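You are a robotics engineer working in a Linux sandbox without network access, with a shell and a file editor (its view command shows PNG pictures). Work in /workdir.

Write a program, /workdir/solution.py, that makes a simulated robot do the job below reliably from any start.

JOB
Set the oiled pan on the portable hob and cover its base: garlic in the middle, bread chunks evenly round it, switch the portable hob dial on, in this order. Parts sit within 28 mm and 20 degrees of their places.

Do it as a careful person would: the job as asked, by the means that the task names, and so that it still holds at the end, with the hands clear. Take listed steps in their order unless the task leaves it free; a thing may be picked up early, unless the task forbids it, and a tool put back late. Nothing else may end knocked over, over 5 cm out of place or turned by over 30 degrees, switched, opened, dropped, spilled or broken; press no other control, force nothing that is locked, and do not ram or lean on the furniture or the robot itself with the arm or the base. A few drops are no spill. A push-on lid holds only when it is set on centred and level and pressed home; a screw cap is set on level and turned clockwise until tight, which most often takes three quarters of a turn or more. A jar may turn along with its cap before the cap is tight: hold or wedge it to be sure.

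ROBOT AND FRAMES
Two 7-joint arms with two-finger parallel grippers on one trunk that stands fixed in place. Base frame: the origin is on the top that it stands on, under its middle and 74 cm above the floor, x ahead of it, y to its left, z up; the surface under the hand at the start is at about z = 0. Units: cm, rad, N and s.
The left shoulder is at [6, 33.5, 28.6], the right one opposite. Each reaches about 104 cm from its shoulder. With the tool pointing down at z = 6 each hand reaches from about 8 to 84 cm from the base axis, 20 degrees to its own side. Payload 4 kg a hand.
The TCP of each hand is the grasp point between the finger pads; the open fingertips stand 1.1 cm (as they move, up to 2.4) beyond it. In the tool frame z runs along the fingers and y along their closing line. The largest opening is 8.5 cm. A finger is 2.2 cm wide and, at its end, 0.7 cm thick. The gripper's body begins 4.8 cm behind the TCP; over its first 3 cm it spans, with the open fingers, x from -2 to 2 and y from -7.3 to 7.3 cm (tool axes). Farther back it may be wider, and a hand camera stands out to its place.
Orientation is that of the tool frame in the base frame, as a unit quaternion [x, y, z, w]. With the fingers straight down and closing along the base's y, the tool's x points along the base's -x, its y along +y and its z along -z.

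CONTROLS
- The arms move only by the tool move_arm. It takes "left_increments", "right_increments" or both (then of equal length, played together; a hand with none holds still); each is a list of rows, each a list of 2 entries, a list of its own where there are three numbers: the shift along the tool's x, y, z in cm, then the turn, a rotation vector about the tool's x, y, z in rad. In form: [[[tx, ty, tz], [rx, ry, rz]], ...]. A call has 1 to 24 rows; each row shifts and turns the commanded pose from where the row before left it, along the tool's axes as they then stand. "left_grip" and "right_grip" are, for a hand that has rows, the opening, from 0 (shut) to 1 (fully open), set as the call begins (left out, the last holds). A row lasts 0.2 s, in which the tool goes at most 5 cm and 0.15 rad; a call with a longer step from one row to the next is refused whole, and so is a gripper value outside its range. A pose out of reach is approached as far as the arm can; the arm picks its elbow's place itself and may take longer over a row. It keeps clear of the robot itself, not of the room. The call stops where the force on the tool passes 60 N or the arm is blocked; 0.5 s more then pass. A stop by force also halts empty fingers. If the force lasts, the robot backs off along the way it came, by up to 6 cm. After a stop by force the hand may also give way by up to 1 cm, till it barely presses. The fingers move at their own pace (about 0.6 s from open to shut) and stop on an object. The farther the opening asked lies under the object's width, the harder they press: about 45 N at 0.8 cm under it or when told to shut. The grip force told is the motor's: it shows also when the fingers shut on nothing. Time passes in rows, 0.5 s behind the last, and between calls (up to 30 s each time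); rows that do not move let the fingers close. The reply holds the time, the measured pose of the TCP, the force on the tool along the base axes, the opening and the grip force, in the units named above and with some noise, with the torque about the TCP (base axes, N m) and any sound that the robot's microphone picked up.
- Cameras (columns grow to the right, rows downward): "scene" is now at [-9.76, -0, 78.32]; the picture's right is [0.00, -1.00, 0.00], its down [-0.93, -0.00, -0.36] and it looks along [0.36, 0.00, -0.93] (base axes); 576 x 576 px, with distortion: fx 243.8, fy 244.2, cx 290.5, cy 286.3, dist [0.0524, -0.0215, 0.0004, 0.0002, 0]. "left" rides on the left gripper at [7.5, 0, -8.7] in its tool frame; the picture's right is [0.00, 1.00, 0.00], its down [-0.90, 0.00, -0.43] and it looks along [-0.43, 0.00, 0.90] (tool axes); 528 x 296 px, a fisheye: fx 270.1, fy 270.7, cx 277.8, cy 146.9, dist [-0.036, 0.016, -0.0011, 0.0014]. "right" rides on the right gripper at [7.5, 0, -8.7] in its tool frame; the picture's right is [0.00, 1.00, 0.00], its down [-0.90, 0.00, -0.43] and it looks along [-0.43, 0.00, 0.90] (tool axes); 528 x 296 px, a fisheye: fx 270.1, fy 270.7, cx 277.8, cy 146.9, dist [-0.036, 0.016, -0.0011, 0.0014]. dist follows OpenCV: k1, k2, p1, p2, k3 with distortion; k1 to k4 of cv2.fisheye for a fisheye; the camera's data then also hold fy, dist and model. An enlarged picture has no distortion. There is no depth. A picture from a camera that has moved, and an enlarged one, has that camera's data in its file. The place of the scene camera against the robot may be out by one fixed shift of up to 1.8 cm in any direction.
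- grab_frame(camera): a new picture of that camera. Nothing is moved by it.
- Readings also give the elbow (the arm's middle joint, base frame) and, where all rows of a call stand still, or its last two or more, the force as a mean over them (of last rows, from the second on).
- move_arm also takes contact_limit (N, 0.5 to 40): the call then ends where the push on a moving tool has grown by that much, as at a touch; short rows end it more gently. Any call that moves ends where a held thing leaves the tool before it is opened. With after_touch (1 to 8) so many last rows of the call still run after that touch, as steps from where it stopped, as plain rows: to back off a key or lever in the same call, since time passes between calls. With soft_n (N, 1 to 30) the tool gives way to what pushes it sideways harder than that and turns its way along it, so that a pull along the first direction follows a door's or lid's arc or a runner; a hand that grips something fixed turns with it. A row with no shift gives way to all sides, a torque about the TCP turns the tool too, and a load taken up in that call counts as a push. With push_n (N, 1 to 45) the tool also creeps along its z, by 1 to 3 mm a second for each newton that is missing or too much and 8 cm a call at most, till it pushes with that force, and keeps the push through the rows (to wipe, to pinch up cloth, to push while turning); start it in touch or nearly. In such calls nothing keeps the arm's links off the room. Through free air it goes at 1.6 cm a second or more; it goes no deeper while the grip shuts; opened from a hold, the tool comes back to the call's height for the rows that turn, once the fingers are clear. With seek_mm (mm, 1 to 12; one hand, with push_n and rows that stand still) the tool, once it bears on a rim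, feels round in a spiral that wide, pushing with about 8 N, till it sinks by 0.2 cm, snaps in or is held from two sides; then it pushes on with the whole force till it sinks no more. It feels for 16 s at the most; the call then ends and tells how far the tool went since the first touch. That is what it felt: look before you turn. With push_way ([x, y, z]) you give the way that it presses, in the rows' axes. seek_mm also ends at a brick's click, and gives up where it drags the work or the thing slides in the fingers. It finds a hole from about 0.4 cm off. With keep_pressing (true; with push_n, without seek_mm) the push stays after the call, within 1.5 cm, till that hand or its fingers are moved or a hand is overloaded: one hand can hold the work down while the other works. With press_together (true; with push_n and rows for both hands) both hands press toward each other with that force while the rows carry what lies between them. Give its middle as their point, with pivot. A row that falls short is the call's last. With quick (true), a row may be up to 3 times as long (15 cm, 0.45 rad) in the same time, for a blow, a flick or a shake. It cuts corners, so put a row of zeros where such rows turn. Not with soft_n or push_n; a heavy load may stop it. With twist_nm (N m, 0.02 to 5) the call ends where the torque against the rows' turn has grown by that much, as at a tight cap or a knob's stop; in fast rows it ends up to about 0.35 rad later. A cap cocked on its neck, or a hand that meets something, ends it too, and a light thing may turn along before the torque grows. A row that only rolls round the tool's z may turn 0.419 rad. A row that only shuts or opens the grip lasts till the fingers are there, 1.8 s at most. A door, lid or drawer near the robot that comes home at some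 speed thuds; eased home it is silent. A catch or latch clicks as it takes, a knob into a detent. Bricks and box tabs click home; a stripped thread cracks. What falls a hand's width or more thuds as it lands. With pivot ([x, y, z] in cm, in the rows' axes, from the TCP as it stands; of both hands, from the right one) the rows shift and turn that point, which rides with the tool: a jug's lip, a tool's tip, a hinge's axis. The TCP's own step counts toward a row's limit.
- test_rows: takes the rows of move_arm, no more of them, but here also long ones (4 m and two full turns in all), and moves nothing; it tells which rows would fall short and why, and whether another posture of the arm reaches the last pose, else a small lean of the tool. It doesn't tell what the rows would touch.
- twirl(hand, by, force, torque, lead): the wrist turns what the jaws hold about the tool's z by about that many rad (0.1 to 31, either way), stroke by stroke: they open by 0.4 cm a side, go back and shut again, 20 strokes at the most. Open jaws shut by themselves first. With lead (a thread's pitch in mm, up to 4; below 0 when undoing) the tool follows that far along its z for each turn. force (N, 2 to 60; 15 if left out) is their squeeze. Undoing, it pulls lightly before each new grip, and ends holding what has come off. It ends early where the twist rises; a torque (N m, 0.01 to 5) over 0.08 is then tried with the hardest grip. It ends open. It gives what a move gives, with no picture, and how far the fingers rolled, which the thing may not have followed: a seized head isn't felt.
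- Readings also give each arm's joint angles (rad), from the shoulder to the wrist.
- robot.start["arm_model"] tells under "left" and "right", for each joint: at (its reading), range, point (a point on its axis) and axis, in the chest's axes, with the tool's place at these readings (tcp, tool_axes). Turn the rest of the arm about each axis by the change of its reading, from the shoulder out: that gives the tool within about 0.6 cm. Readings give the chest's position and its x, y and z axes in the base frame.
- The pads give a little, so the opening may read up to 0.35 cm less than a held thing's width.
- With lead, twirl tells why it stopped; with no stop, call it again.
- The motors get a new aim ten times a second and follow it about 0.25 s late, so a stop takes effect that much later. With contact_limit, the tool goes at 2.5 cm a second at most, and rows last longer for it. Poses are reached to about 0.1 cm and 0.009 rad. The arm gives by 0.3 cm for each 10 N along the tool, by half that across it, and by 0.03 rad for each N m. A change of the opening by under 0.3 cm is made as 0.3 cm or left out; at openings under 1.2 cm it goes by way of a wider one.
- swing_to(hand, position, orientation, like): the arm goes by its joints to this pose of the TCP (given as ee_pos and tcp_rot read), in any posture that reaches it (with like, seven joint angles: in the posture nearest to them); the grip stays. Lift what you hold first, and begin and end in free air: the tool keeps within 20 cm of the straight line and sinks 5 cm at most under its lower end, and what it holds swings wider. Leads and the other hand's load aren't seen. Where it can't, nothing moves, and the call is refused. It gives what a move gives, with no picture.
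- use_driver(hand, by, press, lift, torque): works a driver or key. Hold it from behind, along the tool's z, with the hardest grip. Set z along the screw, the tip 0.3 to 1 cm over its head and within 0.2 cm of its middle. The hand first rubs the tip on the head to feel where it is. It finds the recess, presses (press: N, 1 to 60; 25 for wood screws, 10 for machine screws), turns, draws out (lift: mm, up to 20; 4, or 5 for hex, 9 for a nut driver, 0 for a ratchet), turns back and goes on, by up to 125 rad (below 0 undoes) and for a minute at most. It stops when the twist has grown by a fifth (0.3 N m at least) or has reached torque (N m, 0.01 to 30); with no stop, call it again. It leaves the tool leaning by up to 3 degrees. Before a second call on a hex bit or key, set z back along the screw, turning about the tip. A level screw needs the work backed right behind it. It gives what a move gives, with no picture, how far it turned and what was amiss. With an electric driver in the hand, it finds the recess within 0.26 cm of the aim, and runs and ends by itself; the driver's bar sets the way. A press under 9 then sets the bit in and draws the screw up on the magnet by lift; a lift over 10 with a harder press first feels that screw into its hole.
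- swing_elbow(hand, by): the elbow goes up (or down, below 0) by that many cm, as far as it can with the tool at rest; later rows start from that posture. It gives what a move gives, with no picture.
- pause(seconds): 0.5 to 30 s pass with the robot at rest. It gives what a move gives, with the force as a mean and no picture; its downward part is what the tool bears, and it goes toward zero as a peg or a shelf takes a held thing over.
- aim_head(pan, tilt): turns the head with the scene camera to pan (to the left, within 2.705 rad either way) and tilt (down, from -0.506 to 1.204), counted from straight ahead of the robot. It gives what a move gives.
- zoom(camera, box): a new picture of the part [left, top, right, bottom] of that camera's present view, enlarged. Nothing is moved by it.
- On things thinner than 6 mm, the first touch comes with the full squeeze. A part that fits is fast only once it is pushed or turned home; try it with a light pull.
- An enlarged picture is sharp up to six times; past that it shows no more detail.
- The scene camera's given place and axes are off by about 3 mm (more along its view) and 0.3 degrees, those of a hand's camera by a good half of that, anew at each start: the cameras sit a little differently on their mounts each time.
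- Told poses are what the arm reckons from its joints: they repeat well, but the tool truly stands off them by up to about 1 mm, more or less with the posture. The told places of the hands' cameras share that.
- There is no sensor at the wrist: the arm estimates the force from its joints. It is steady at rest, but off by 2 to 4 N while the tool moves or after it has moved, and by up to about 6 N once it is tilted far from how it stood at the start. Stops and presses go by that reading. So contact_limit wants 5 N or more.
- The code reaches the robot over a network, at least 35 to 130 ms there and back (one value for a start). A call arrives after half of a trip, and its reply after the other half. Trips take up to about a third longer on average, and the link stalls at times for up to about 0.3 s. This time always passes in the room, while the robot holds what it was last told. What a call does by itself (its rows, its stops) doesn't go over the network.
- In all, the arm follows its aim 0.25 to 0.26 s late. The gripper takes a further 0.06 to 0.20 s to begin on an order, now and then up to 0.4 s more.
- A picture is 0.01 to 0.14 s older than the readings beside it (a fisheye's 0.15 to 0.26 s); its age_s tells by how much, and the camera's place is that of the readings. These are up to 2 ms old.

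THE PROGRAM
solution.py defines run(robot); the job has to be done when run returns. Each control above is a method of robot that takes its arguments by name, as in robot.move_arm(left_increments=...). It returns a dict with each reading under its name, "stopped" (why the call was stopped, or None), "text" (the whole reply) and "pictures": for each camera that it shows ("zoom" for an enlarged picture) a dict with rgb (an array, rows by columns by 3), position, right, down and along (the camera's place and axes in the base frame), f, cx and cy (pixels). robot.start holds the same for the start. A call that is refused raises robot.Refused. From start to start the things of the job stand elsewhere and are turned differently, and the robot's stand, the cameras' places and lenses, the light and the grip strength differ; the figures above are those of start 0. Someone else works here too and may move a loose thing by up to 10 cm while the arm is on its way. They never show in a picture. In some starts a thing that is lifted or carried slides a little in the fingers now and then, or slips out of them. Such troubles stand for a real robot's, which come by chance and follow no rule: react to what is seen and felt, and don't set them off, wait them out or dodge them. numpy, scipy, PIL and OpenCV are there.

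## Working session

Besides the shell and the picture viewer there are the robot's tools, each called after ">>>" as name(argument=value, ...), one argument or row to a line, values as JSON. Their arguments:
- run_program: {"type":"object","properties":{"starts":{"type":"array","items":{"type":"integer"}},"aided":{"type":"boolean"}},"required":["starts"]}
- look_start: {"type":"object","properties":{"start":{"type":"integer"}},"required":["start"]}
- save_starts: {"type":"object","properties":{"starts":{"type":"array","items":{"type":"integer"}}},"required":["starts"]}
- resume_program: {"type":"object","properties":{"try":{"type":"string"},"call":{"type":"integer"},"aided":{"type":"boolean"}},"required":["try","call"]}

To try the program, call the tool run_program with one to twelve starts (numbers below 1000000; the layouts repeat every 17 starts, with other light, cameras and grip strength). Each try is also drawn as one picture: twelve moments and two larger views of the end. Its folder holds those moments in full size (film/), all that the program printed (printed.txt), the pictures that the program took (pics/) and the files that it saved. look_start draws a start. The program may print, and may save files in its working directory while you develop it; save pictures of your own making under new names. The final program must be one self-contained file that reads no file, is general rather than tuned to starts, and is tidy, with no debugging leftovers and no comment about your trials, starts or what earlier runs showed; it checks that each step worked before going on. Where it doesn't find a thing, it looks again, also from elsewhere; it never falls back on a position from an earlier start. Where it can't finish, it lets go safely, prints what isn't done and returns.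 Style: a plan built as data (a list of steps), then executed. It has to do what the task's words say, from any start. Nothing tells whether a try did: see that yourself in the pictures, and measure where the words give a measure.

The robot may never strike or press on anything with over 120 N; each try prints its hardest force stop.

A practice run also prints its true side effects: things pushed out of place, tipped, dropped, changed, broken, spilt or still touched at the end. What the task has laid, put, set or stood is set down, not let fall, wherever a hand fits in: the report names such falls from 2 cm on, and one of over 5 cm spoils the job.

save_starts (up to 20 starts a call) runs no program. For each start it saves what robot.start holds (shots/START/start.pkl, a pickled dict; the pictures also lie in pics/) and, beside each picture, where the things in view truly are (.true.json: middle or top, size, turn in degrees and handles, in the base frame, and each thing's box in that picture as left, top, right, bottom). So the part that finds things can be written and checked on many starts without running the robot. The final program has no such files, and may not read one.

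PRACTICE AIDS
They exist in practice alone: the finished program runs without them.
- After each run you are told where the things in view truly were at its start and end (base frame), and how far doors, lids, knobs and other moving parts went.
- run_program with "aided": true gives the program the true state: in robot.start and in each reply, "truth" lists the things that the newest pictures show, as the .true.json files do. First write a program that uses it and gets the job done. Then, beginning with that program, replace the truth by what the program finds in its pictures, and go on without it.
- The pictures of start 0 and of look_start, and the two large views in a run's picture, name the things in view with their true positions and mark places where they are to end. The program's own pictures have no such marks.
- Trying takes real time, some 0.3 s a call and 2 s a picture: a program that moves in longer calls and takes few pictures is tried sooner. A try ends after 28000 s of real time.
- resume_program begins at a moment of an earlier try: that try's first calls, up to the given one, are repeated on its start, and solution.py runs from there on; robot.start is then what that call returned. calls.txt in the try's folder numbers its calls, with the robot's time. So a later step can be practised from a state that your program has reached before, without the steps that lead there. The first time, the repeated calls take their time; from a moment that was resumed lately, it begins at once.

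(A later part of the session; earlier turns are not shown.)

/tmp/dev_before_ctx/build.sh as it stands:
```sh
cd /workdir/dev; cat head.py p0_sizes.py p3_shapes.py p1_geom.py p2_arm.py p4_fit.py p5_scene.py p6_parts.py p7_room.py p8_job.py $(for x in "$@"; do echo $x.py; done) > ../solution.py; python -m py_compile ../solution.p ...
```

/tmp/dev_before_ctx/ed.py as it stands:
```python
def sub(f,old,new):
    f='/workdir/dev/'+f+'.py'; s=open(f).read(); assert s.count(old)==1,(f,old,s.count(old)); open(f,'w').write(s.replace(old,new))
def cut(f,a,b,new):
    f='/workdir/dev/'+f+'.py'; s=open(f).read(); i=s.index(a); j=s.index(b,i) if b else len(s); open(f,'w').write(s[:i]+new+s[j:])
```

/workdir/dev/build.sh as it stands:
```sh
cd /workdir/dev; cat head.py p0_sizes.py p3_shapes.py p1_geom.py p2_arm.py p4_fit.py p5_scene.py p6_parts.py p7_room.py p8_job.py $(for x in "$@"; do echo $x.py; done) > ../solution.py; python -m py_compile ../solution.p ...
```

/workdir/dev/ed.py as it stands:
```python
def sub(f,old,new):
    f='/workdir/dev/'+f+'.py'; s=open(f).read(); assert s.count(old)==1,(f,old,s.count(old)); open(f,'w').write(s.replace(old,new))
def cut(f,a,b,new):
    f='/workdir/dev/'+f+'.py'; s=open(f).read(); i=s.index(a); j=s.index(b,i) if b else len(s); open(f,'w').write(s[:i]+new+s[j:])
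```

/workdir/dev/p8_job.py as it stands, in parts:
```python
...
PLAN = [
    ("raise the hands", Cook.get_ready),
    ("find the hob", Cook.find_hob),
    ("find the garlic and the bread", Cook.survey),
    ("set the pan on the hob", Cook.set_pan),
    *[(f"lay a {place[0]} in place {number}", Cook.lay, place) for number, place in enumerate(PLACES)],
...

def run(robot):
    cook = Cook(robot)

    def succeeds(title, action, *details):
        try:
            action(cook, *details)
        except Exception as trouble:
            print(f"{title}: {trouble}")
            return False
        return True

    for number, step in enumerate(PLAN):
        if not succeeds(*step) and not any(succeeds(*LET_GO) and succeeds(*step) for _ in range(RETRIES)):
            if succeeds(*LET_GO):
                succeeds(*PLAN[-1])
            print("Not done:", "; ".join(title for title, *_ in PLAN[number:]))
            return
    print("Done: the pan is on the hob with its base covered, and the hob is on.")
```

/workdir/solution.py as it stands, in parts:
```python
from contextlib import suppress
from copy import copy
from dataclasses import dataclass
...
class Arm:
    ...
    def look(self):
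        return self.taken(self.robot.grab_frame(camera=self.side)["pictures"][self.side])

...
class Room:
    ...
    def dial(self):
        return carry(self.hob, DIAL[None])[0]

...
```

>>> run_program(
  starts=[25,34,41,30,32,42],
  aided=true,
)

```text
start 25: the program ran to its end; ended at 1482 s after 806 calls; force stops 0; side effects: none; picture: runs/043_start25/film.png
truly, at the start (base frame, cm): oiled pan middle [39.0, 43.8, 3.3], turned 49.0 degrees; garlic clove middle [21.6, -24.3, 0.9], turned 50.0 degrees; bread chunk middle [24.1, -9.3, 3.1], turned -58.0 degrees; bread chunk middle [37.9, -29.2, 1.5], turned 22.0 degrees; bread chunk middle [35.3, -7.5, 3.1], turned -6.0 degrees; bread chunk middle [20.3, -17.0, 1.5], turned 100.0 degrees; bread chunk middle [32.3, -31.3, 1.5], turned 32.0 degrees; bread chunk middle [50.8, -8.5, 1.2], turned -167.0 degrees; bread chunk middle [42.8, -14.9, 3.1], turned 91.0 degrees; bread chunk middle [18.9, 0.7, 1.5], turned 83.0 degrees; portable hob dial middle [23.8, 6.9, 6.3], turned to 0.0 degrees (shut 0.0, open 90.0); leaflet middle [62.4, -16.6, 13.3], turned -90.0 degrees; bread board middle [35.0, -15.1, 0.8], turned -90.0 degrees
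truly, at the end (base frame, cm): oiled pan middle [35.4, 18.9, 8.5], turned -154.0 degrees; garlic clove middle [38.3, 13.2, 6.6], turned -93.0 degrees; bread chunk middle [38.7, 18.7, 7.2], turned 86.0 degrees; bread chunk middle [34.1, 17.9, 7.2], turned 134.0 degrees; bread chunk middle [37.7, 7.7, 7.2], turned -94.0 degrees; bread chunk middle [43.1, 17.1, 7.2], turned 41.0 degrees; bread chunk middle [43.7, 12.7, 7.2], turned -3.0 degrees; bread chunk middle [42.1, 8.1, 7.2], turned -48.0 degrees; bread chunk middle [33.2, 13.6, 7.2], turned 176.0 degrees; bread chunk middle [33.3, 9.1, 7.2], turned -136.0 degrees; portable hob dial middle [23.8, 6.9, 6.3], turned to 90.0 degrees (shut 0.0, open 90.0); bread board middle [35.0, -15.1, 0.8], turned -90.0 degrees
truly, parts that move: portable hob dial turns from 0 (shut) to 90 (open) degrees: 0 at the start, 0 to 90 on the way, 90 at the end
lay a bread chunk in place 3: the bread chunk has slipped
lay a bread chunk in place 3: the fingers found no bread chunk
lay a bread chunk in place 6: the bread chunk has slipped
lay a bread chunk in place 8: a bread chunk is not where it was seen
Done: the pan is on the hob with its base covered, and the hob is on.

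start 34: the program ran to its end; ended at 2003 s after 1071 calls; force stops 0; side effects: none; picture: runs/043_start34/film.png
truly, at the start (base frame, cm): oiled pan middle [47.2, 26.5, 3.3], turned 15.0 degrees; garlic clove middle [43.6, -16.4, 0.9], turned -55.0 degrees; bread chunk middle [27.3, -11.7, 2.3], turned -178.0 degrees; bread chunk middle [29.6, -38.6, 2.4], turned -73.0 degrees; bread chunk middle [13.4, -18.8, 1.5], turned -22.0 degrees; bread chunk middle [22.6, -34.9, 3.1], turned -23.0 degrees; bread chunk middle [39.9, -41.7, 1.5], turned 63.0 degrees; bread chunk middle [15.7, -27.1, 1.5], turned 80.0 degrees; bread chunk middle [37.8, -24.9, 3.1], turned 91.0 degrees; bread chunk middle [40.6, -34.9, 3.1], turned -162.0 degrees; portable hob dial middle [18.8, -3.1, 6.3], turned to 0.0 degrees (shut 0.0, open 90.0); leaflet middle [57.4, -26.6, 13.3], turned -90.0 degrees; bread board middle [30.0, -25.1, 0.8], turned -90.0 degrees
truly, at the end (base frame, cm): oiled pan middle [30.7, 9.2, 8.5], turned -150.0 degrees; garlic clove middle [34.0, 3.6, 6.6], turned -91.0 degrees; bread chunk middle [38.6, -0.9, 7.2], turned -47.0 degrees; bread chunk middle [38.6, 8.1, 7.2], turned 48.0 degrees; bread chunk middle [29.5, 8.4, 7.2], turned 139.0 degrees; bread chunk middle [39.1, 3.5, 7.2], turned 2.0 degrees; bread chunk middle [34.2, 9.2, 7.2], turned 91.0 degrees; bread chunk middle [29.5, -0.6, 7.2], turned -133.0 degrees; bread chunk middle [33.9, -2.0, 7.2], turned -91.0 degrees; bread chunk middle [28.5, 3.6, 7.2], turned 179.0 degrees; portable hob dial middle [18.8, -3.1, 6.3], turned to 90.0 degrees (shut 0.0, open 90.0); bread board middle [30.0, -25.5, 0.8], turned -89.0 degrees
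truly, parts that move: portable hob dial turns from 0 (shut) to 90 (open) degrees: 0 at the start, 0 to 90 on the way, 90 at the end
lay a garlic clove in place 0: the fingers found no garlic clove
lay a garlic clove in place 0: the fingers found no garlic clove
lay a bread chunk in place 6: a bread chunk is not where it was seen
lay a bread chunk in place 8: the right arm ended 3.0 cm and 0.00 rad 
lay a bread chunk in place 8: the bread chunk has slipped
lay a bread chunk in place 8: the bread chunk has slipped
Done: the pan is on the hob with its base covered, and the hob is on.

start 41: the program ran to its end; ended at 1056 s after 540 calls; force stops 0; side effects: none; picture: runs/043_start41/film.png
truly, at the start (base frame, cm): oiled pan middle [36.1, 42.5, 3.3], turned -120.0 degrees; garlic clove middle [46.5, -7.2, 2.5], turned 12.0 degrees; bread chunk middle [22.0, -34.4, 1.5], turned -118.0 degrees; bread chunk middle [33.6, -29.6, 3.1], turned 4.0 degrees; bread chunk middle [32.0, -37.4, 1.5], turned -154.0 degrees; bread chunk middle [19.6, -6.8, 1.5], turned -172.0 degrees; bread chunk middle [18.8, -26.3, 1.5], turned -64.0 degrees; bread chunk middle [42.6, -36.2, 1.5], turned -168.0 degrees; bread chunk middle [43.5, -18.9, 3.1], turned 94.0 degrees; bread chunk middle [47.4, -26.6, 3.1], turned 108.0 degrees; portable hob dial middle [23.8, 1.9, 6.3], turned to 0.0 degrees (shut 0.0, open 90.0); leaflet middle [62.4, -21.6, 13.3], turned -90.0 degrees; bread board middle [35.7, -19.5, 0.8], turned -87.0 degrees
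truly, at the end (base frame, cm): oiled pan middle [35.7, 14.2, 8.5], turned -151.0 degrees; garlic clove middle [38.9, 8.7, 6.6], turned -89.0 degrees; bread chunk middle [33.2, 8.8, 7.2], turned 178.0 degrees; bread chunk middle [44.3, 8.7, 7.2], turned 3.0 degrees; bread chunk middle [38.8, 3.1, 7.2], turned -92.0 degrees; bread chunk middle [43.2, 4.2, 7.2], turned -44.0 degrees; bread chunk middle [34.3, 4.4, 7.2], turned -135.0 degrees; bread chunk middle [39.1, 14.3, 7.2], turned 89.0 degrees; bread chunk middle [43.5, 13.2, 7.2], turned 47.0 degrees; bread chunk middle [34.6, 13.3, 7.2], turned 132.0 degrees; portable hob dial middle [23.8, 1.9, 6.3], turned to 90.0 degrees (shut 0.0, open 90.0); bread board middle [35.7, -19.5, 0.8], turned -87.0 degrees
truly, parts that move: portable hob dial turns from 0 (shut) to 90 (open) degrees: 0 at the start, 0 to 90 on the way, 90 at the end
lay a garlic clove in place 0: the fingers found no garlic clove
lay a garlic clove in place 0: a garlic clove is not where it was seen
lay a bread chunk in place 8: the bread chunk has slipped
Done: the pan is on the hob with its base covered, and the hob is on.

start 30: the program ran to its end; ended at 1450 s after 696 calls; force stops 0; side effects: none; picture: runs/043_start30/film.png
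truly, at the start (base frame, cm): oiled pan middle [37.6, 40.6, 3.3], turned -142.0 degrees; garlic clove middle [14.2, -5.8, 0.9], turned -72.0 degrees; bread chunk middle [20.6, -15.4, 3.1], turned -178.0 degrees; bread chunk middle [23.4, -37.0, 1.5], turned -10.0 degrees; bread chunk middle [12.7, -22.8, 1.5], turned -176.0 degrees; bread chunk middle [27.4, -18.3, 3.1], turned 21.0 degrees; bread chunk middle [30.3, -25.9, 3.1], turned -8.0 degrees; bread chunk middle [42.2, -7.7, 3.1], turned -170.0 degrees; bread chunk middle [37.3, -36.6, 1.5], turned 117.0 degrees; bread chunk middle [40.4, -25.2, 3.1], turned -148.0 degrees; portable hob dial middle [18.8, 1.9, 6.3], turned to 0.0 degrees (shut 0.0, open 90.0); leaflet middle [57.0, -27.0, 13.3], turned -88.0 degrees; bread board middle [30.8, -18.2, 0.8], turned -93.0 degrees
truly, at the end (base frame, cm): oiled pan middle [30.5, 14.0, 8.5], turned -152.0 degrees; garlic clove middle [33.4, 8.5, 6.6], turned -88.0 degrees; bread chunk middle [39.1, 8.1, 7.2], turned -1.0 degrees; bread chunk middle [29.2, 13.2, 7.2], turned 132.0 degrees; bread chunk middle [28.6, 4.5, 7.2], turned -135.0 degrees; bread chunk middle [33.9, 13.9, 7.2], turned 90.0 degrees; bread chunk middle [38.3, 12.5, 7.2], turned 45.0 degrees; bread chunk middle [37.5, 3.5, 7.2], turned -45.0 degrees; bread chunk middle [33.2, 2.8, 7.2], turned -92.0 degrees; bread chunk middle [28.0, 8.8, 7.2], turned -179.0 degrees; portable hob dial middle [18.8, 1.9, 6.3], turned to 90.0 degrees (shut 0.0, open 90.0); bread board middle [30.8, -18.2, 0.8], turned -93.0 degrees; leaflet middle [57.0, -27.0, 13.3], turned -88.0 degrees
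truly, parts that move: portable hob dial turns from 0 (shut) to 90 (open) degrees: 0 at the start, 0 to 90 on the way, 90 at the end
lay a garlic clove in place 0: a garlic clove is not where it was seen
lay a garlic clove in place 0: a garlic clove is not where it was seen
lay a bread chunk in place 8: the bread chunk has slipped
Done: the pan is on the hob with its base covered, and the hob is on.

start 32: the program ran to its end; ended at 1081 s after 554 calls; force stops 0; side effects: none; picture: runs/043_start32/film.png
truly, at the start (base frame, cm): oiled pan middle [34.5, 37.1, 3.3], turned 63.0 degrees; garlic clove middle [28.8, -36.9, 0.9], turned -81.0 degrees; bread chunk middle [18.5, -17.8, 1.5], turned 72.0 degrees; bread chunk middle [18.2, -26.0, 1.5], turned 141.0 degrees; bread chunk middle [35.3, -12.5, 3.1], turned -6.0 degrees; bread chunk middle [25.8, -27.2, 3.1], turned -63.0 degrees; bread chunk middle [34.9, -27.7, 3.1], turned -4.0 degrees; bread chunk middle [47.4, -6.3, 2.0], turned 29.0 degrees; bread chunk middle [42.8, -19.9, 3.1], turned 91.0 degrees; bread chunk middle [42.5, -31.5, 3.1], turned -178.0 degrees; portable hob dial middle [23.8, 1.9, 6.3], turned to 0.0 degrees (shut 0.0, open 90.0); leaflet middle [61.1, -22.7, 13.3], turned -91.0 degrees; bread board middle [35.0, -20.1, 0.8], turned -90.0 degrees
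truly, at the end (base frame, cm): oiled pan middle [35.4, 13.7, 8.5], turned -150.0 degrees; garlic clove middle [38.9, 8.3, 6.6], turned -90.0 degrees; bread chunk middle [34.5, 12.9, 7.2], turned 138.0 degrees; bread chunk middle [34.3, 4.0, 7.2], turned -135.0 degrees; bread chunk middle [38.9, 13.9, 7.2], turned 89.0 degrees; bread chunk middle [33.3, 8.5, 7.2], turned 178.0 degrees; bread chunk middle [44.3, 8.1, 7.2], turned -1.0 degrees; bread chunk middle [43.1, 3.6, 7.2], turned -45.0 degrees; bread chunk middle [43.5, 12.7, 7.2], turned 47.0 degrees; bread chunk middle [38.8, 3.3, 7.2], turned -93.0 degrees; portable hob dial middle [23.8, 1.9, 6.3], turned to 89.5 degrees (shut 0.0, open 90.0); bread board middle [35.0, -20.4, 0.8], turned -90.0 degrees
truly, parts that move: portable hob dial turns from 0 (shut) to 90 (open) degrees: 0 at the start, 0 to 89.5 on the way, 89.5 at the end
lay a bread chunk in place 5: the bread chunk has slipped
Done: the pan is on the hob with its base covered, and the hob is on.

start 42: the program ran to its end; ended at 1309 s after 699 calls; force stops 0; side effects: none; picture: runs/043_start42/film.png
truly, at the start (base frame, cm): oiled pan middle [39.0, 43.9, 3.3], turned 49.0 degrees; garlic clove middle [21.6, -24.3, 0.9], turned 50.0 degrees; bread chunk middle [24.1, -9.3, 3.1], turned -58.0 degrees; bread chunk middle [38.0, -29.2, 1.5], turned 22.0 degrees; bread chunk middle [35.3, -7.5, 3.1], turned -6.0 degrees; bread chunk middle [20.3, -17.0, 1.5], turned 100.0 degrees; bread chunk middle [32.3, -31.3, 1.5], turned 32.0 degrees; bread chunk middle [50.8, -8.5, 1.2], turned -167.0 degrees; bread chunk middle [42.8, -14.9, 3.1], turned 91.0 degrees; bread chunk middle [18.9, 0.7, 1.5], turned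 83.0 degrees; portable hob dial middle [23.8, 6.9, 6.3], turned to 0.0 degrees (shut 0.0, open 90.0); bread board middle [35.0, -15.1, 0.8], turned -90.0 degrees; leaflet middle [62.4, -16.6, 13.3], turned -90.0 degrees
truly, at the end (base frame, cm): oiled pan middle [35.3, 18.9, 8.5], turned -153.0 degrees; garlic clove middle [38.3, 13.1, 6.6], turned -92.0 degrees; bread chunk middle [38.8, 18.7, 7.2], turned 87.0 degrees; bread chunk middle [34.2, 18.0, 7.2], turned 133.0 degrees; bread chunk middle [37.8, 7.8, 7.2], turned -95.0 degrees; bread chunk middle [33.2, 9.2, 7.2], turned -136.0 degrees; bread chunk middle [43.9, 12.6, 7.2], turned -7.0 degrees; bread chunk middle [42.1, 8.2, 7.2], turned -49.0 degrees; bread chunk middle [43.3, 17.3, 7.2], turned 44.0 degrees; bread chunk middle [32.8, 13.7, 7.2], turned 175.0 degrees; portable hob dial middle [23.8, 6.9, 6.3], turned to 90.0 degrees (shut 0.0, open 90.0); bread board middle [35.0, -15.1, 0.8], turned -90.0 degrees
truly, parts that move: portable hob dial turns from 0 (shut) to 90 (open) degrees: 0 at the start, 0 to 90 on the way, 90 at the end
lay a bread chunk in place 1: the bread chunk has slipped
lay a bread chunk in place 6: the right arm ended 3.6 cm and 0.00 rad 
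lay a bread chunk in place 7: the right arm ended 3.9 cm and 0.00 rad 
Done: the pan is on the hob with its base covered, and the hob is on.
```

```bash
cd /workdir; grep -c EXC runs/043_*/log.txt; grep -h "swing_to\|posture" runs/043_*/log.txt | awk -F'[][]' '$2>60' | head; cut -c1-150 runs/043_start34/log.txt | grep -v "!!     \|survey\|measure_pan\|glance True\|holds True" | sed -n '5,200p' | awk '/examine/{e=$0; if($0!~/FAILED/) next} {print}' | head -80
```

```text
runs/043_start25/log.txt:0
runs/043_start30/log.txt:0
runs/043_start32/log.txt:0
runs/043_start34/log.txt:0
runs/043_start41/log.txt:0
runs/043_start42/log.txt:0
[1208] posture right move_arm [-0.159, 0.757, -0.557, 2.138, -0.679, 0.201, 0.363]
[1209] posture right move_arm [-0.161, 0.757, -0.56, 2.142, -0.684, 0.192, 0.361]
[1211] posture right move_arm [-0.161, 0.757, -0.562, 2.142, -0.684, 0.192, 0.361]
[1212] posture right move_arm [-0.162, 0.757, -0.562, 2.142, -0.684, 0.192, 0.361]
[1217] posture right move_arm [-0.164, 0.757, -0.564, 2.142, -0.684, 0.192, 0.363]
[1218] posture right move_arm [-0.164, 0.759, -0.565, 2.142, -0.684, 0.19, 0.363]
[1220] posture right move_arm [-0.148, 0.752, -0.546, 2.135, -0.682, 0.208, 0.353]
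[1221] posture right move_arm [-0.15, 0.752, -0.548, 2.135, -0.682, 0.208, 0.353]
[1224] posture right move_arm [-0.152, 0.756, -0.55, 2.136, -0.682, 0.204, 0.354]
[1226] posture right move_arm [-0.155, 0.756, -0.553, 2.136, -0.682, 0.204, 0.356]
[166] lower_pan [33.84, 3.33, 5.2] y120 t0 
[253] !! lay a garlic clove in place 0: the fingers found no garlic clove
[314] posture right move_arm [-1.67, -0.972, -1.379, 1.114, -1.028, 1.726, -0.183]
[318] posture right swing_elbow [-2.082, -0.51, -2.808, 1.136, 0.016, 1.34, -0.784]
[319] posture right move_arm [-2.03, -0.524, -2.67, 0.99, -0.065, 1.487, -0.719]
[327] swing_to right
[401] pick cost 1.8 w4.23 gap 0.7 slant 15 4.48>4.51/0.0 3.93>3.95/0.4 goal [36.5, -33.0, 3.1] y-143 t0 call 193 
[470] !! lay a garlic clove in place 0: the fingers found no garlic clove
[648] pick cost 18.6 w2.52 gap 0.35 slant 20 2.07>2.03/0.0 1.52>1.71/4.9 goal [27.5, -22.5, 2.45] y-116 t0 call 324 
[687] pick cost 2.8 w2.26 gap 0.7 slant 15 3.66>3.67/0.1 2.11>2.2/3.6 goal [34.08, 3.59, 6.55] y-90 t0 call 342 
[730] pick cost 3.1 w3.67 gap 0.7 slant 30 5.07>5.04/0.1 3.52>3.57/0.7 goal [39.13, 3.59, 7.2] y-0 t0 call 364 
[787] pick cost 2.1 w3.67 gap 0.7 slant 15 3.99>3.95/0.1 3.44>3.25/3.5 goal [34.08, 9.14, 7.2] y90 t0 call 393 
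[836] pick cost 1.9 w4.23 gap 0.7 slant 15 4.47>4.51/0.0 3.92>3.95/0.8 goal [28.53, 3.59, 7.2] y180 t0 call 422 
[887] pick cost 2.6 w3.96 gap 0.7 slant 15 3.91>3.95/0.1 3.36>3.39/1.6 goal [34.08, -1.96, 7.2] y-90 t0 call 454 
[946] pick cost 2.7 w3.67 gap 0.7 slant 30 3.92>3.95/0.2 3.37>3.39/1.1 goal [38.53, 8.04, 7.2] y45 t0 call 485 
[996] glance False [13.33, -18.72, 1.47] y-25 t0 q-0.71 p133 TRUE [8.6, -11.7, 1.5] y-14.0 t0 
[1021] examine FAILED [13.33, -18.72, 1.47] y-25 t0 q-1.00 p137 TRUE [8.6, -11.7, 1.5] y-14.0 t0
[1021] !! lay a bread chunk in place 6: a bread chunk is not where it was seen
[1141] pick cost 5.4 w3.82 gap 0.35 slant 15 4.07>4.13/0.1 3.52>3.57/1.6 goal [36.5, -24.0, 3.27] y1 t8 call 591 
[1183] pick cost 2.7 w3.67 gap 0.7 slant 15 3.92>3.95/0.1 3.37>3.39/0.9 goal [29.55, 8.12, 7.2] y135 t0 call 614 
[1250] pick cost 0.8 w4.20 gap 0.7 slant 31 4.44>4.48/0.0 3.89>3.95/0.6 DRAG goal [13.63, -22.47, 1.43] y83 t0 call 644 
[1300] pick cost 2.8 w4.23 gap 0.7 slant 30 4.40>4.44/0.0 3.85>3.88/0.8 goal [36.5, -24.0, 3.1] y-172 t0 call 669 
[1340] pick cost 3.5 w3.67 gap 0.7 slant 15 3.92>3.88/0.0 3.37>3.43/1.2 goal [29.55, -0.78, 7.2] y-135 t0 call 691 
[1410] STOP row 3 (right hand): the held thing left the tool
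[1410] !! lay a bread chunk in place 8: the right arm ended 3.0 cm and 0.00 rad short (stopped in row 3 (right hand): the held thing left the tool; th
[1410] holds False F0.0 [27.3, -11.72, 4.24] y-177 t45 TRUE [27.5, -11.7, 2.3] y-177.0 t49 
[1504] pick cost 6.2 w4.40 gap 0.7 slant 16 4.04>4.09/0.1 3.49>3.46/0.7 goal [36.5, -24.0, 3.35] y-163 t8 call 786 
[1508] holds False F0.0 [36.4, -24.05, 8.4] y-163 t8 TRUE [27.5, -11.6, 2.0] y-177.0 t65 
[1508] !! lay a bread chunk in place 8: the bread chunk has slipped
[1508] holds False F0.0 [36.4, -24.05, 8.4] y-163 t8 TRUE [27.5, -11.6, 2.0] y-177.0 t65 
[1611] STOP row 3 (right hand): the held thing left the tool
[1619] pick cost 6.5 w4.30 gap 0.35 slant 40 3.48>3.46/0.1 2.93>2.9/0.6 DRAG goal [12.46, -11.78, 2.11] y-178 t60 call 868 
[1621] STOP row 6 (right hand): the force on the tool changed by as much as was as
[1666] pick cost 8.4 w3.73 gap 0.7 slant 9 3.98>3.99/0.1 3.43>3.43/0.9 goal [36.5, -24.0, 4.03] y153 t40 call 890 
[1678] holds False F0.0 [36.5, -23.96, 9.12] y153 t40 TRUE [25.8, -11.4, 1.5] y160.0 t101 
[1678] !! lay a bread chunk in place 8: the bread chunk has slipped
[1678] holds False F0.0 [36.5, -23.96, 9.12] y153 t40 TRUE [25.8, -11.4, 1.5] y160.0 t101 
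[1687] posture right move_arm [0.471, 0.41, 1.777, 2.149, -0.859, 2.049, -3.065]
[1698] swing_to right
[1742] posture right move_arm [-0.202, 0.522, -1.412, 2.178, 0.698, 0.958, 1.88]
[1777] pick cost 6.4 w3.90 gap 0.7 slant 31 4.00>4.03/0.1 3.45>3.43/0.8 DRAG goal [11.78, -11.47, 1.71] y155 t98 call 948 
[1832] pick cost 1.9 w4.46 gap 0.7 slant 28 4.71>4.76/0.1 4.16>4.17/1.2 DRAG goal [14.35, -18.06, 1.6] y155 t99 call 974 
[1876] pick cost 5.2 w2.95 gap 0.7 slant 24 4.35>4.38/0.1 2.80>2.8/1.4 goal [36.5, -24.0, 3.7] y-28 t24 call 994 
[1924] pick cost 3.5 w3.67 gap 0.7 slant 15 3.99>3.99/0.0 3.44>3.43/0.8 goal [38.53, -0.78, 7.2] y-45 t0 call 1021 
[1967] look_at_dial [18.76, -3.1, 7.3] y46 t0 shift [-0.04 -0.02 -0.01] TRUE [18.8, -3.1, 6.3] yNone tNone 
[1998] look_at_dial [18.79, -3.07, 7.3] y-48 t0 shift [-0.04 -0.02 -0.01] TRUE [18.8, -3.1, 6.3] yNone tNone 
[2003] !! Done: the pan is on the hob with its base covered, and the hob is on.
[2003] END real 1946 cpu 521 pics 284 calls 1071
```

```bash
cd /workdir && cat > /tmp/e.py <<'E'
exec(open('/workdir/dev/ed.py').read())
sub('head','from contextlib import suppress\n','''"""Set the oiled pan on the hob, lay the garlic in its middle and the bread round it, and switch the hob on.

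All things are found with the hands' cameras. The left hand carries the pan by its rim; the right hand moves the food and
turns the dial. PLAN, at the end, lists the steps. Lengths are in cm, angles in rad, and poses are 4 x 4 matrices.
"""
from contextlib import suppress
''')
sub('p8_job','''def run(robot):
''','''def run(robot):
    """Work through the plan. After a step that fails, the hands let go safely and the step starts again with a fresh look."""
''')
E
python /tmp/e.py; sed -i 's/After a step that fails, the hands let go safely and the step starts again with a fresh look\./After a step that fails, the hands let go and the step starts again with a fresh look./' dev/p8_job.py; sh dev/build.sh; head -40 solution.py; grep -n "^\s*#" solution.py | cut -c1-170; tail -45 solution.py; awk 'length>125' solution.py | wc -l; grep -n "truth\|open(\|import" solution.py
```

```text
1770 ../solution.py
"""Set the oiled pan on the hob, lay the garlic in its middle and the bread round it, and switch the hob on.

All things are found with the hands' cameras. The left hand carries the pan by its rim; the right hand moves the food and
turns the dial. PLAN, at the end, lists the steps. Lengths are in cm, angles in rad, and poses are 4 x 4 matrices.
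"""
from contextlib import suppress
from copy import copy
from dataclasses import dataclass
from itertools import product

import cv2
import numpy as np
from numpy.linalg import inv
from scipy.spatial import ConvexHull
from scipy.spatial.transform import Rotation


# ------------------------------------------------------------------ the things' sizes (cm), and the leaflet's picture

HOB_TOP, RING_RADIUS = 5.2, 9.2
HOB_CORNERS = (-17.95, -13.45, -HOB_TOP), (12.95, 13.45, 0)
DIAL, DIAL_RADIUS = np.array([-15, -6.5, 2.1]), 1.6
DIAL_ON = np.radians(-45)
PAN_FLOOR, OIL_RADIUS, RIM_RADIUS, RIM_HEIGHT, WALL_LEAN = 0.5, 8.7, 10.65, 4.5, 0.33
HANDLE, HANDLE_RADIUS = np.array([[12.5, 0, 3.9], [23.6, 0, 5.4]]), 1.1
BOARD_TOP, BOARD_HALF = 1.6, 12
LEAFLET_HALF, LEAFLET_LENGTH, LEAFLET_LEAN = 21, 30, 0.47

HANDLE_HEADING, GARLIC_HEADING = np.radians(120), np.radians(-90)
BREAD_PLACES = [(5.55, turn) for turn in (0, 90, 180, 270)] + [(6.3, turn) for turn in (45, 135, 225, 315)]

# A bread chunk in its own frame: the corners of its hull, and the rims of its crust and of its cut underside.
CHUNK_HULL = np.array([
    [-2.34, 0.62, -1.5], [2.11, -1.42, -1.49], [1.29, -1.9, -1.48], [-1.82, -1, -1.44], [1.28, 1.39, -1.38],
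    [2.33, -1, -1.24], [2.23, -1.46, -1.21], [-0.06, 1.74, -1.18], [-2.29, -0.7, -0.87], [-1.47, -1.74, -0.86],
    [0.93, 1.77, -0.53], [-2.19, 0.48, -0.5], [-0.06, -1.9, 0.04], [1.79, 0.98, 0.15], [-1.76, -1.25, 0.33],
    [2.35, -0.9, 0.71], [0.79, -1.53, 0.77], [1.56, 0.58, 0.92], [-0.88, 1.72, 1.02], [1.83, -0.74, 1.15],
    [-1.14, -1.08, 1.17], [-0.51, -1.31, 1.19], [-0.37, 1.61, 1.22], [-0.89, 1.69, 1.5]])
CHUNK_CRUST = np.array([
    [-1.07, 1.62, 1.14], [-0.15, 1.62, 0.89], [1.58, 0.99, 0.54], [1.77, 0.09, 0.8], [2.15, -0.78, 0.59],
18:# ------------------------------------------------------------------ the things' sizes (cm), and the leaflet's picture
32:# A bread chunk in its own frame: the corners of its hull, and the rims of its crust and of its cut underside.
46:# The garlic clove as oval sections (x, y, z, half width, half height) from root to tip, and its flat underside.
54:# How bread looks. Each row is a unit that weighs the eight traits of a pixel, adds a bias and, where the sum is
55:# positive, votes for crumb, crust and cut face.
83:# ------------------------------------------------------------------ poses and pictures
220:# ------------------------------------------------------------------ solids, as functions that tell how far off points are
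251:# ------------------------------------------------------------------ the arms
259:# The hand as balls (x, y, z, radius): a finger, counted from its pad's face and tip, and the rest in the tool frame.
495:# ------------------------------------------------------------------ fitting shapes to pictures
603:# ------------------------------------------------------------------ finding the hob, the pan, the board and the leaflet
710:# ------------------------------------------------------------------ the two kinds of part
934:# ------------------------------------------------------------------ the room, and ways to move things in it
1304:# ------------------------------------------------------------------ the job
1327:    # ---- getting about
1377:    # ---- the hob and its dial
1424:    # ---- the pan
1496:    # ---- finding the garlic and the bread
1576:    # ---- moving them
1707:    # ---- after trouble, and at the end
                arm.grip(arm.opening + 0.5)
                arm.slide(backed(arm.pose, 5), slack=np.inf)
                arm.slide(raised(arm.pose, max(24 - arm.pose[2, 3], 1)), slack=np.inf)

    def withdraw(self):
        for arm in (self.right, self.left):
            self.park(arm)


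PLACES = [("garlic clove", spin(2, GARLIC_HEADING))] + [
    ("bread chunk", spin(2, np.radians(turn)) @ pose((radius, 0, 0))) for radius, turn in BREAD_PLACES]

PLAN = [
    ("raise the hands", Cook.get_ready),
    ("find the hob", Cook.find_hob),
    ("find the garlic and the bread", Cook.survey),
    ("set the pan on the hob", Cook.set_pan),
    *[(f"lay a {place[0]} in place {number}", Cook.lay, place) for number, place in enumerate(PLACES)],
    ("check the pan's base", Cook.check_base),
    ("switch the hob on", Cook.switch_on),
    ("draw the hands back", Cook.withdraw),
]
LET_GO = "let go", Cook.let_go
RETRIES = 16


def run(robot):
    """Work through the plan. After a step that fails, the hands let go and the step starts again with a fresh look."""
    cook = Cook(robot)

    def succeeds(title, action, *details):
        try:
            action(cook, *details)
        except Exception as trouble:
            print(f"{title}: {trouble}")
            return False
        return True

    for number, step in enumerate(PLAN):
        if not succeeds(*step) and not any(succeeds(*LET_GO) and succeeds(*step) for _ in range(RETRIES)):
            if succeeds(*LET_GO):
                succeeds(*PLAN[-1])
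            print("Not done:", "; ".join(title for title, *_ in PLAN[number:]))
            return
    print("Done: the pan is on the hob with its base covered, and the hob is on.")
0
6:from contextlib import suppress
7:from copy import copy
8:from dataclasses import dataclass
9:from itertools import product
11:import cv2
12:import numpy as np
13:from numpy.linalg import inv
14:from scipy.spatial import ConvexHull
15:from scipy.spatial.transform import Rotation
```

```bash
cd /workdir && cp solution.py dev/final_v1.py
```

```text
(no output)
```

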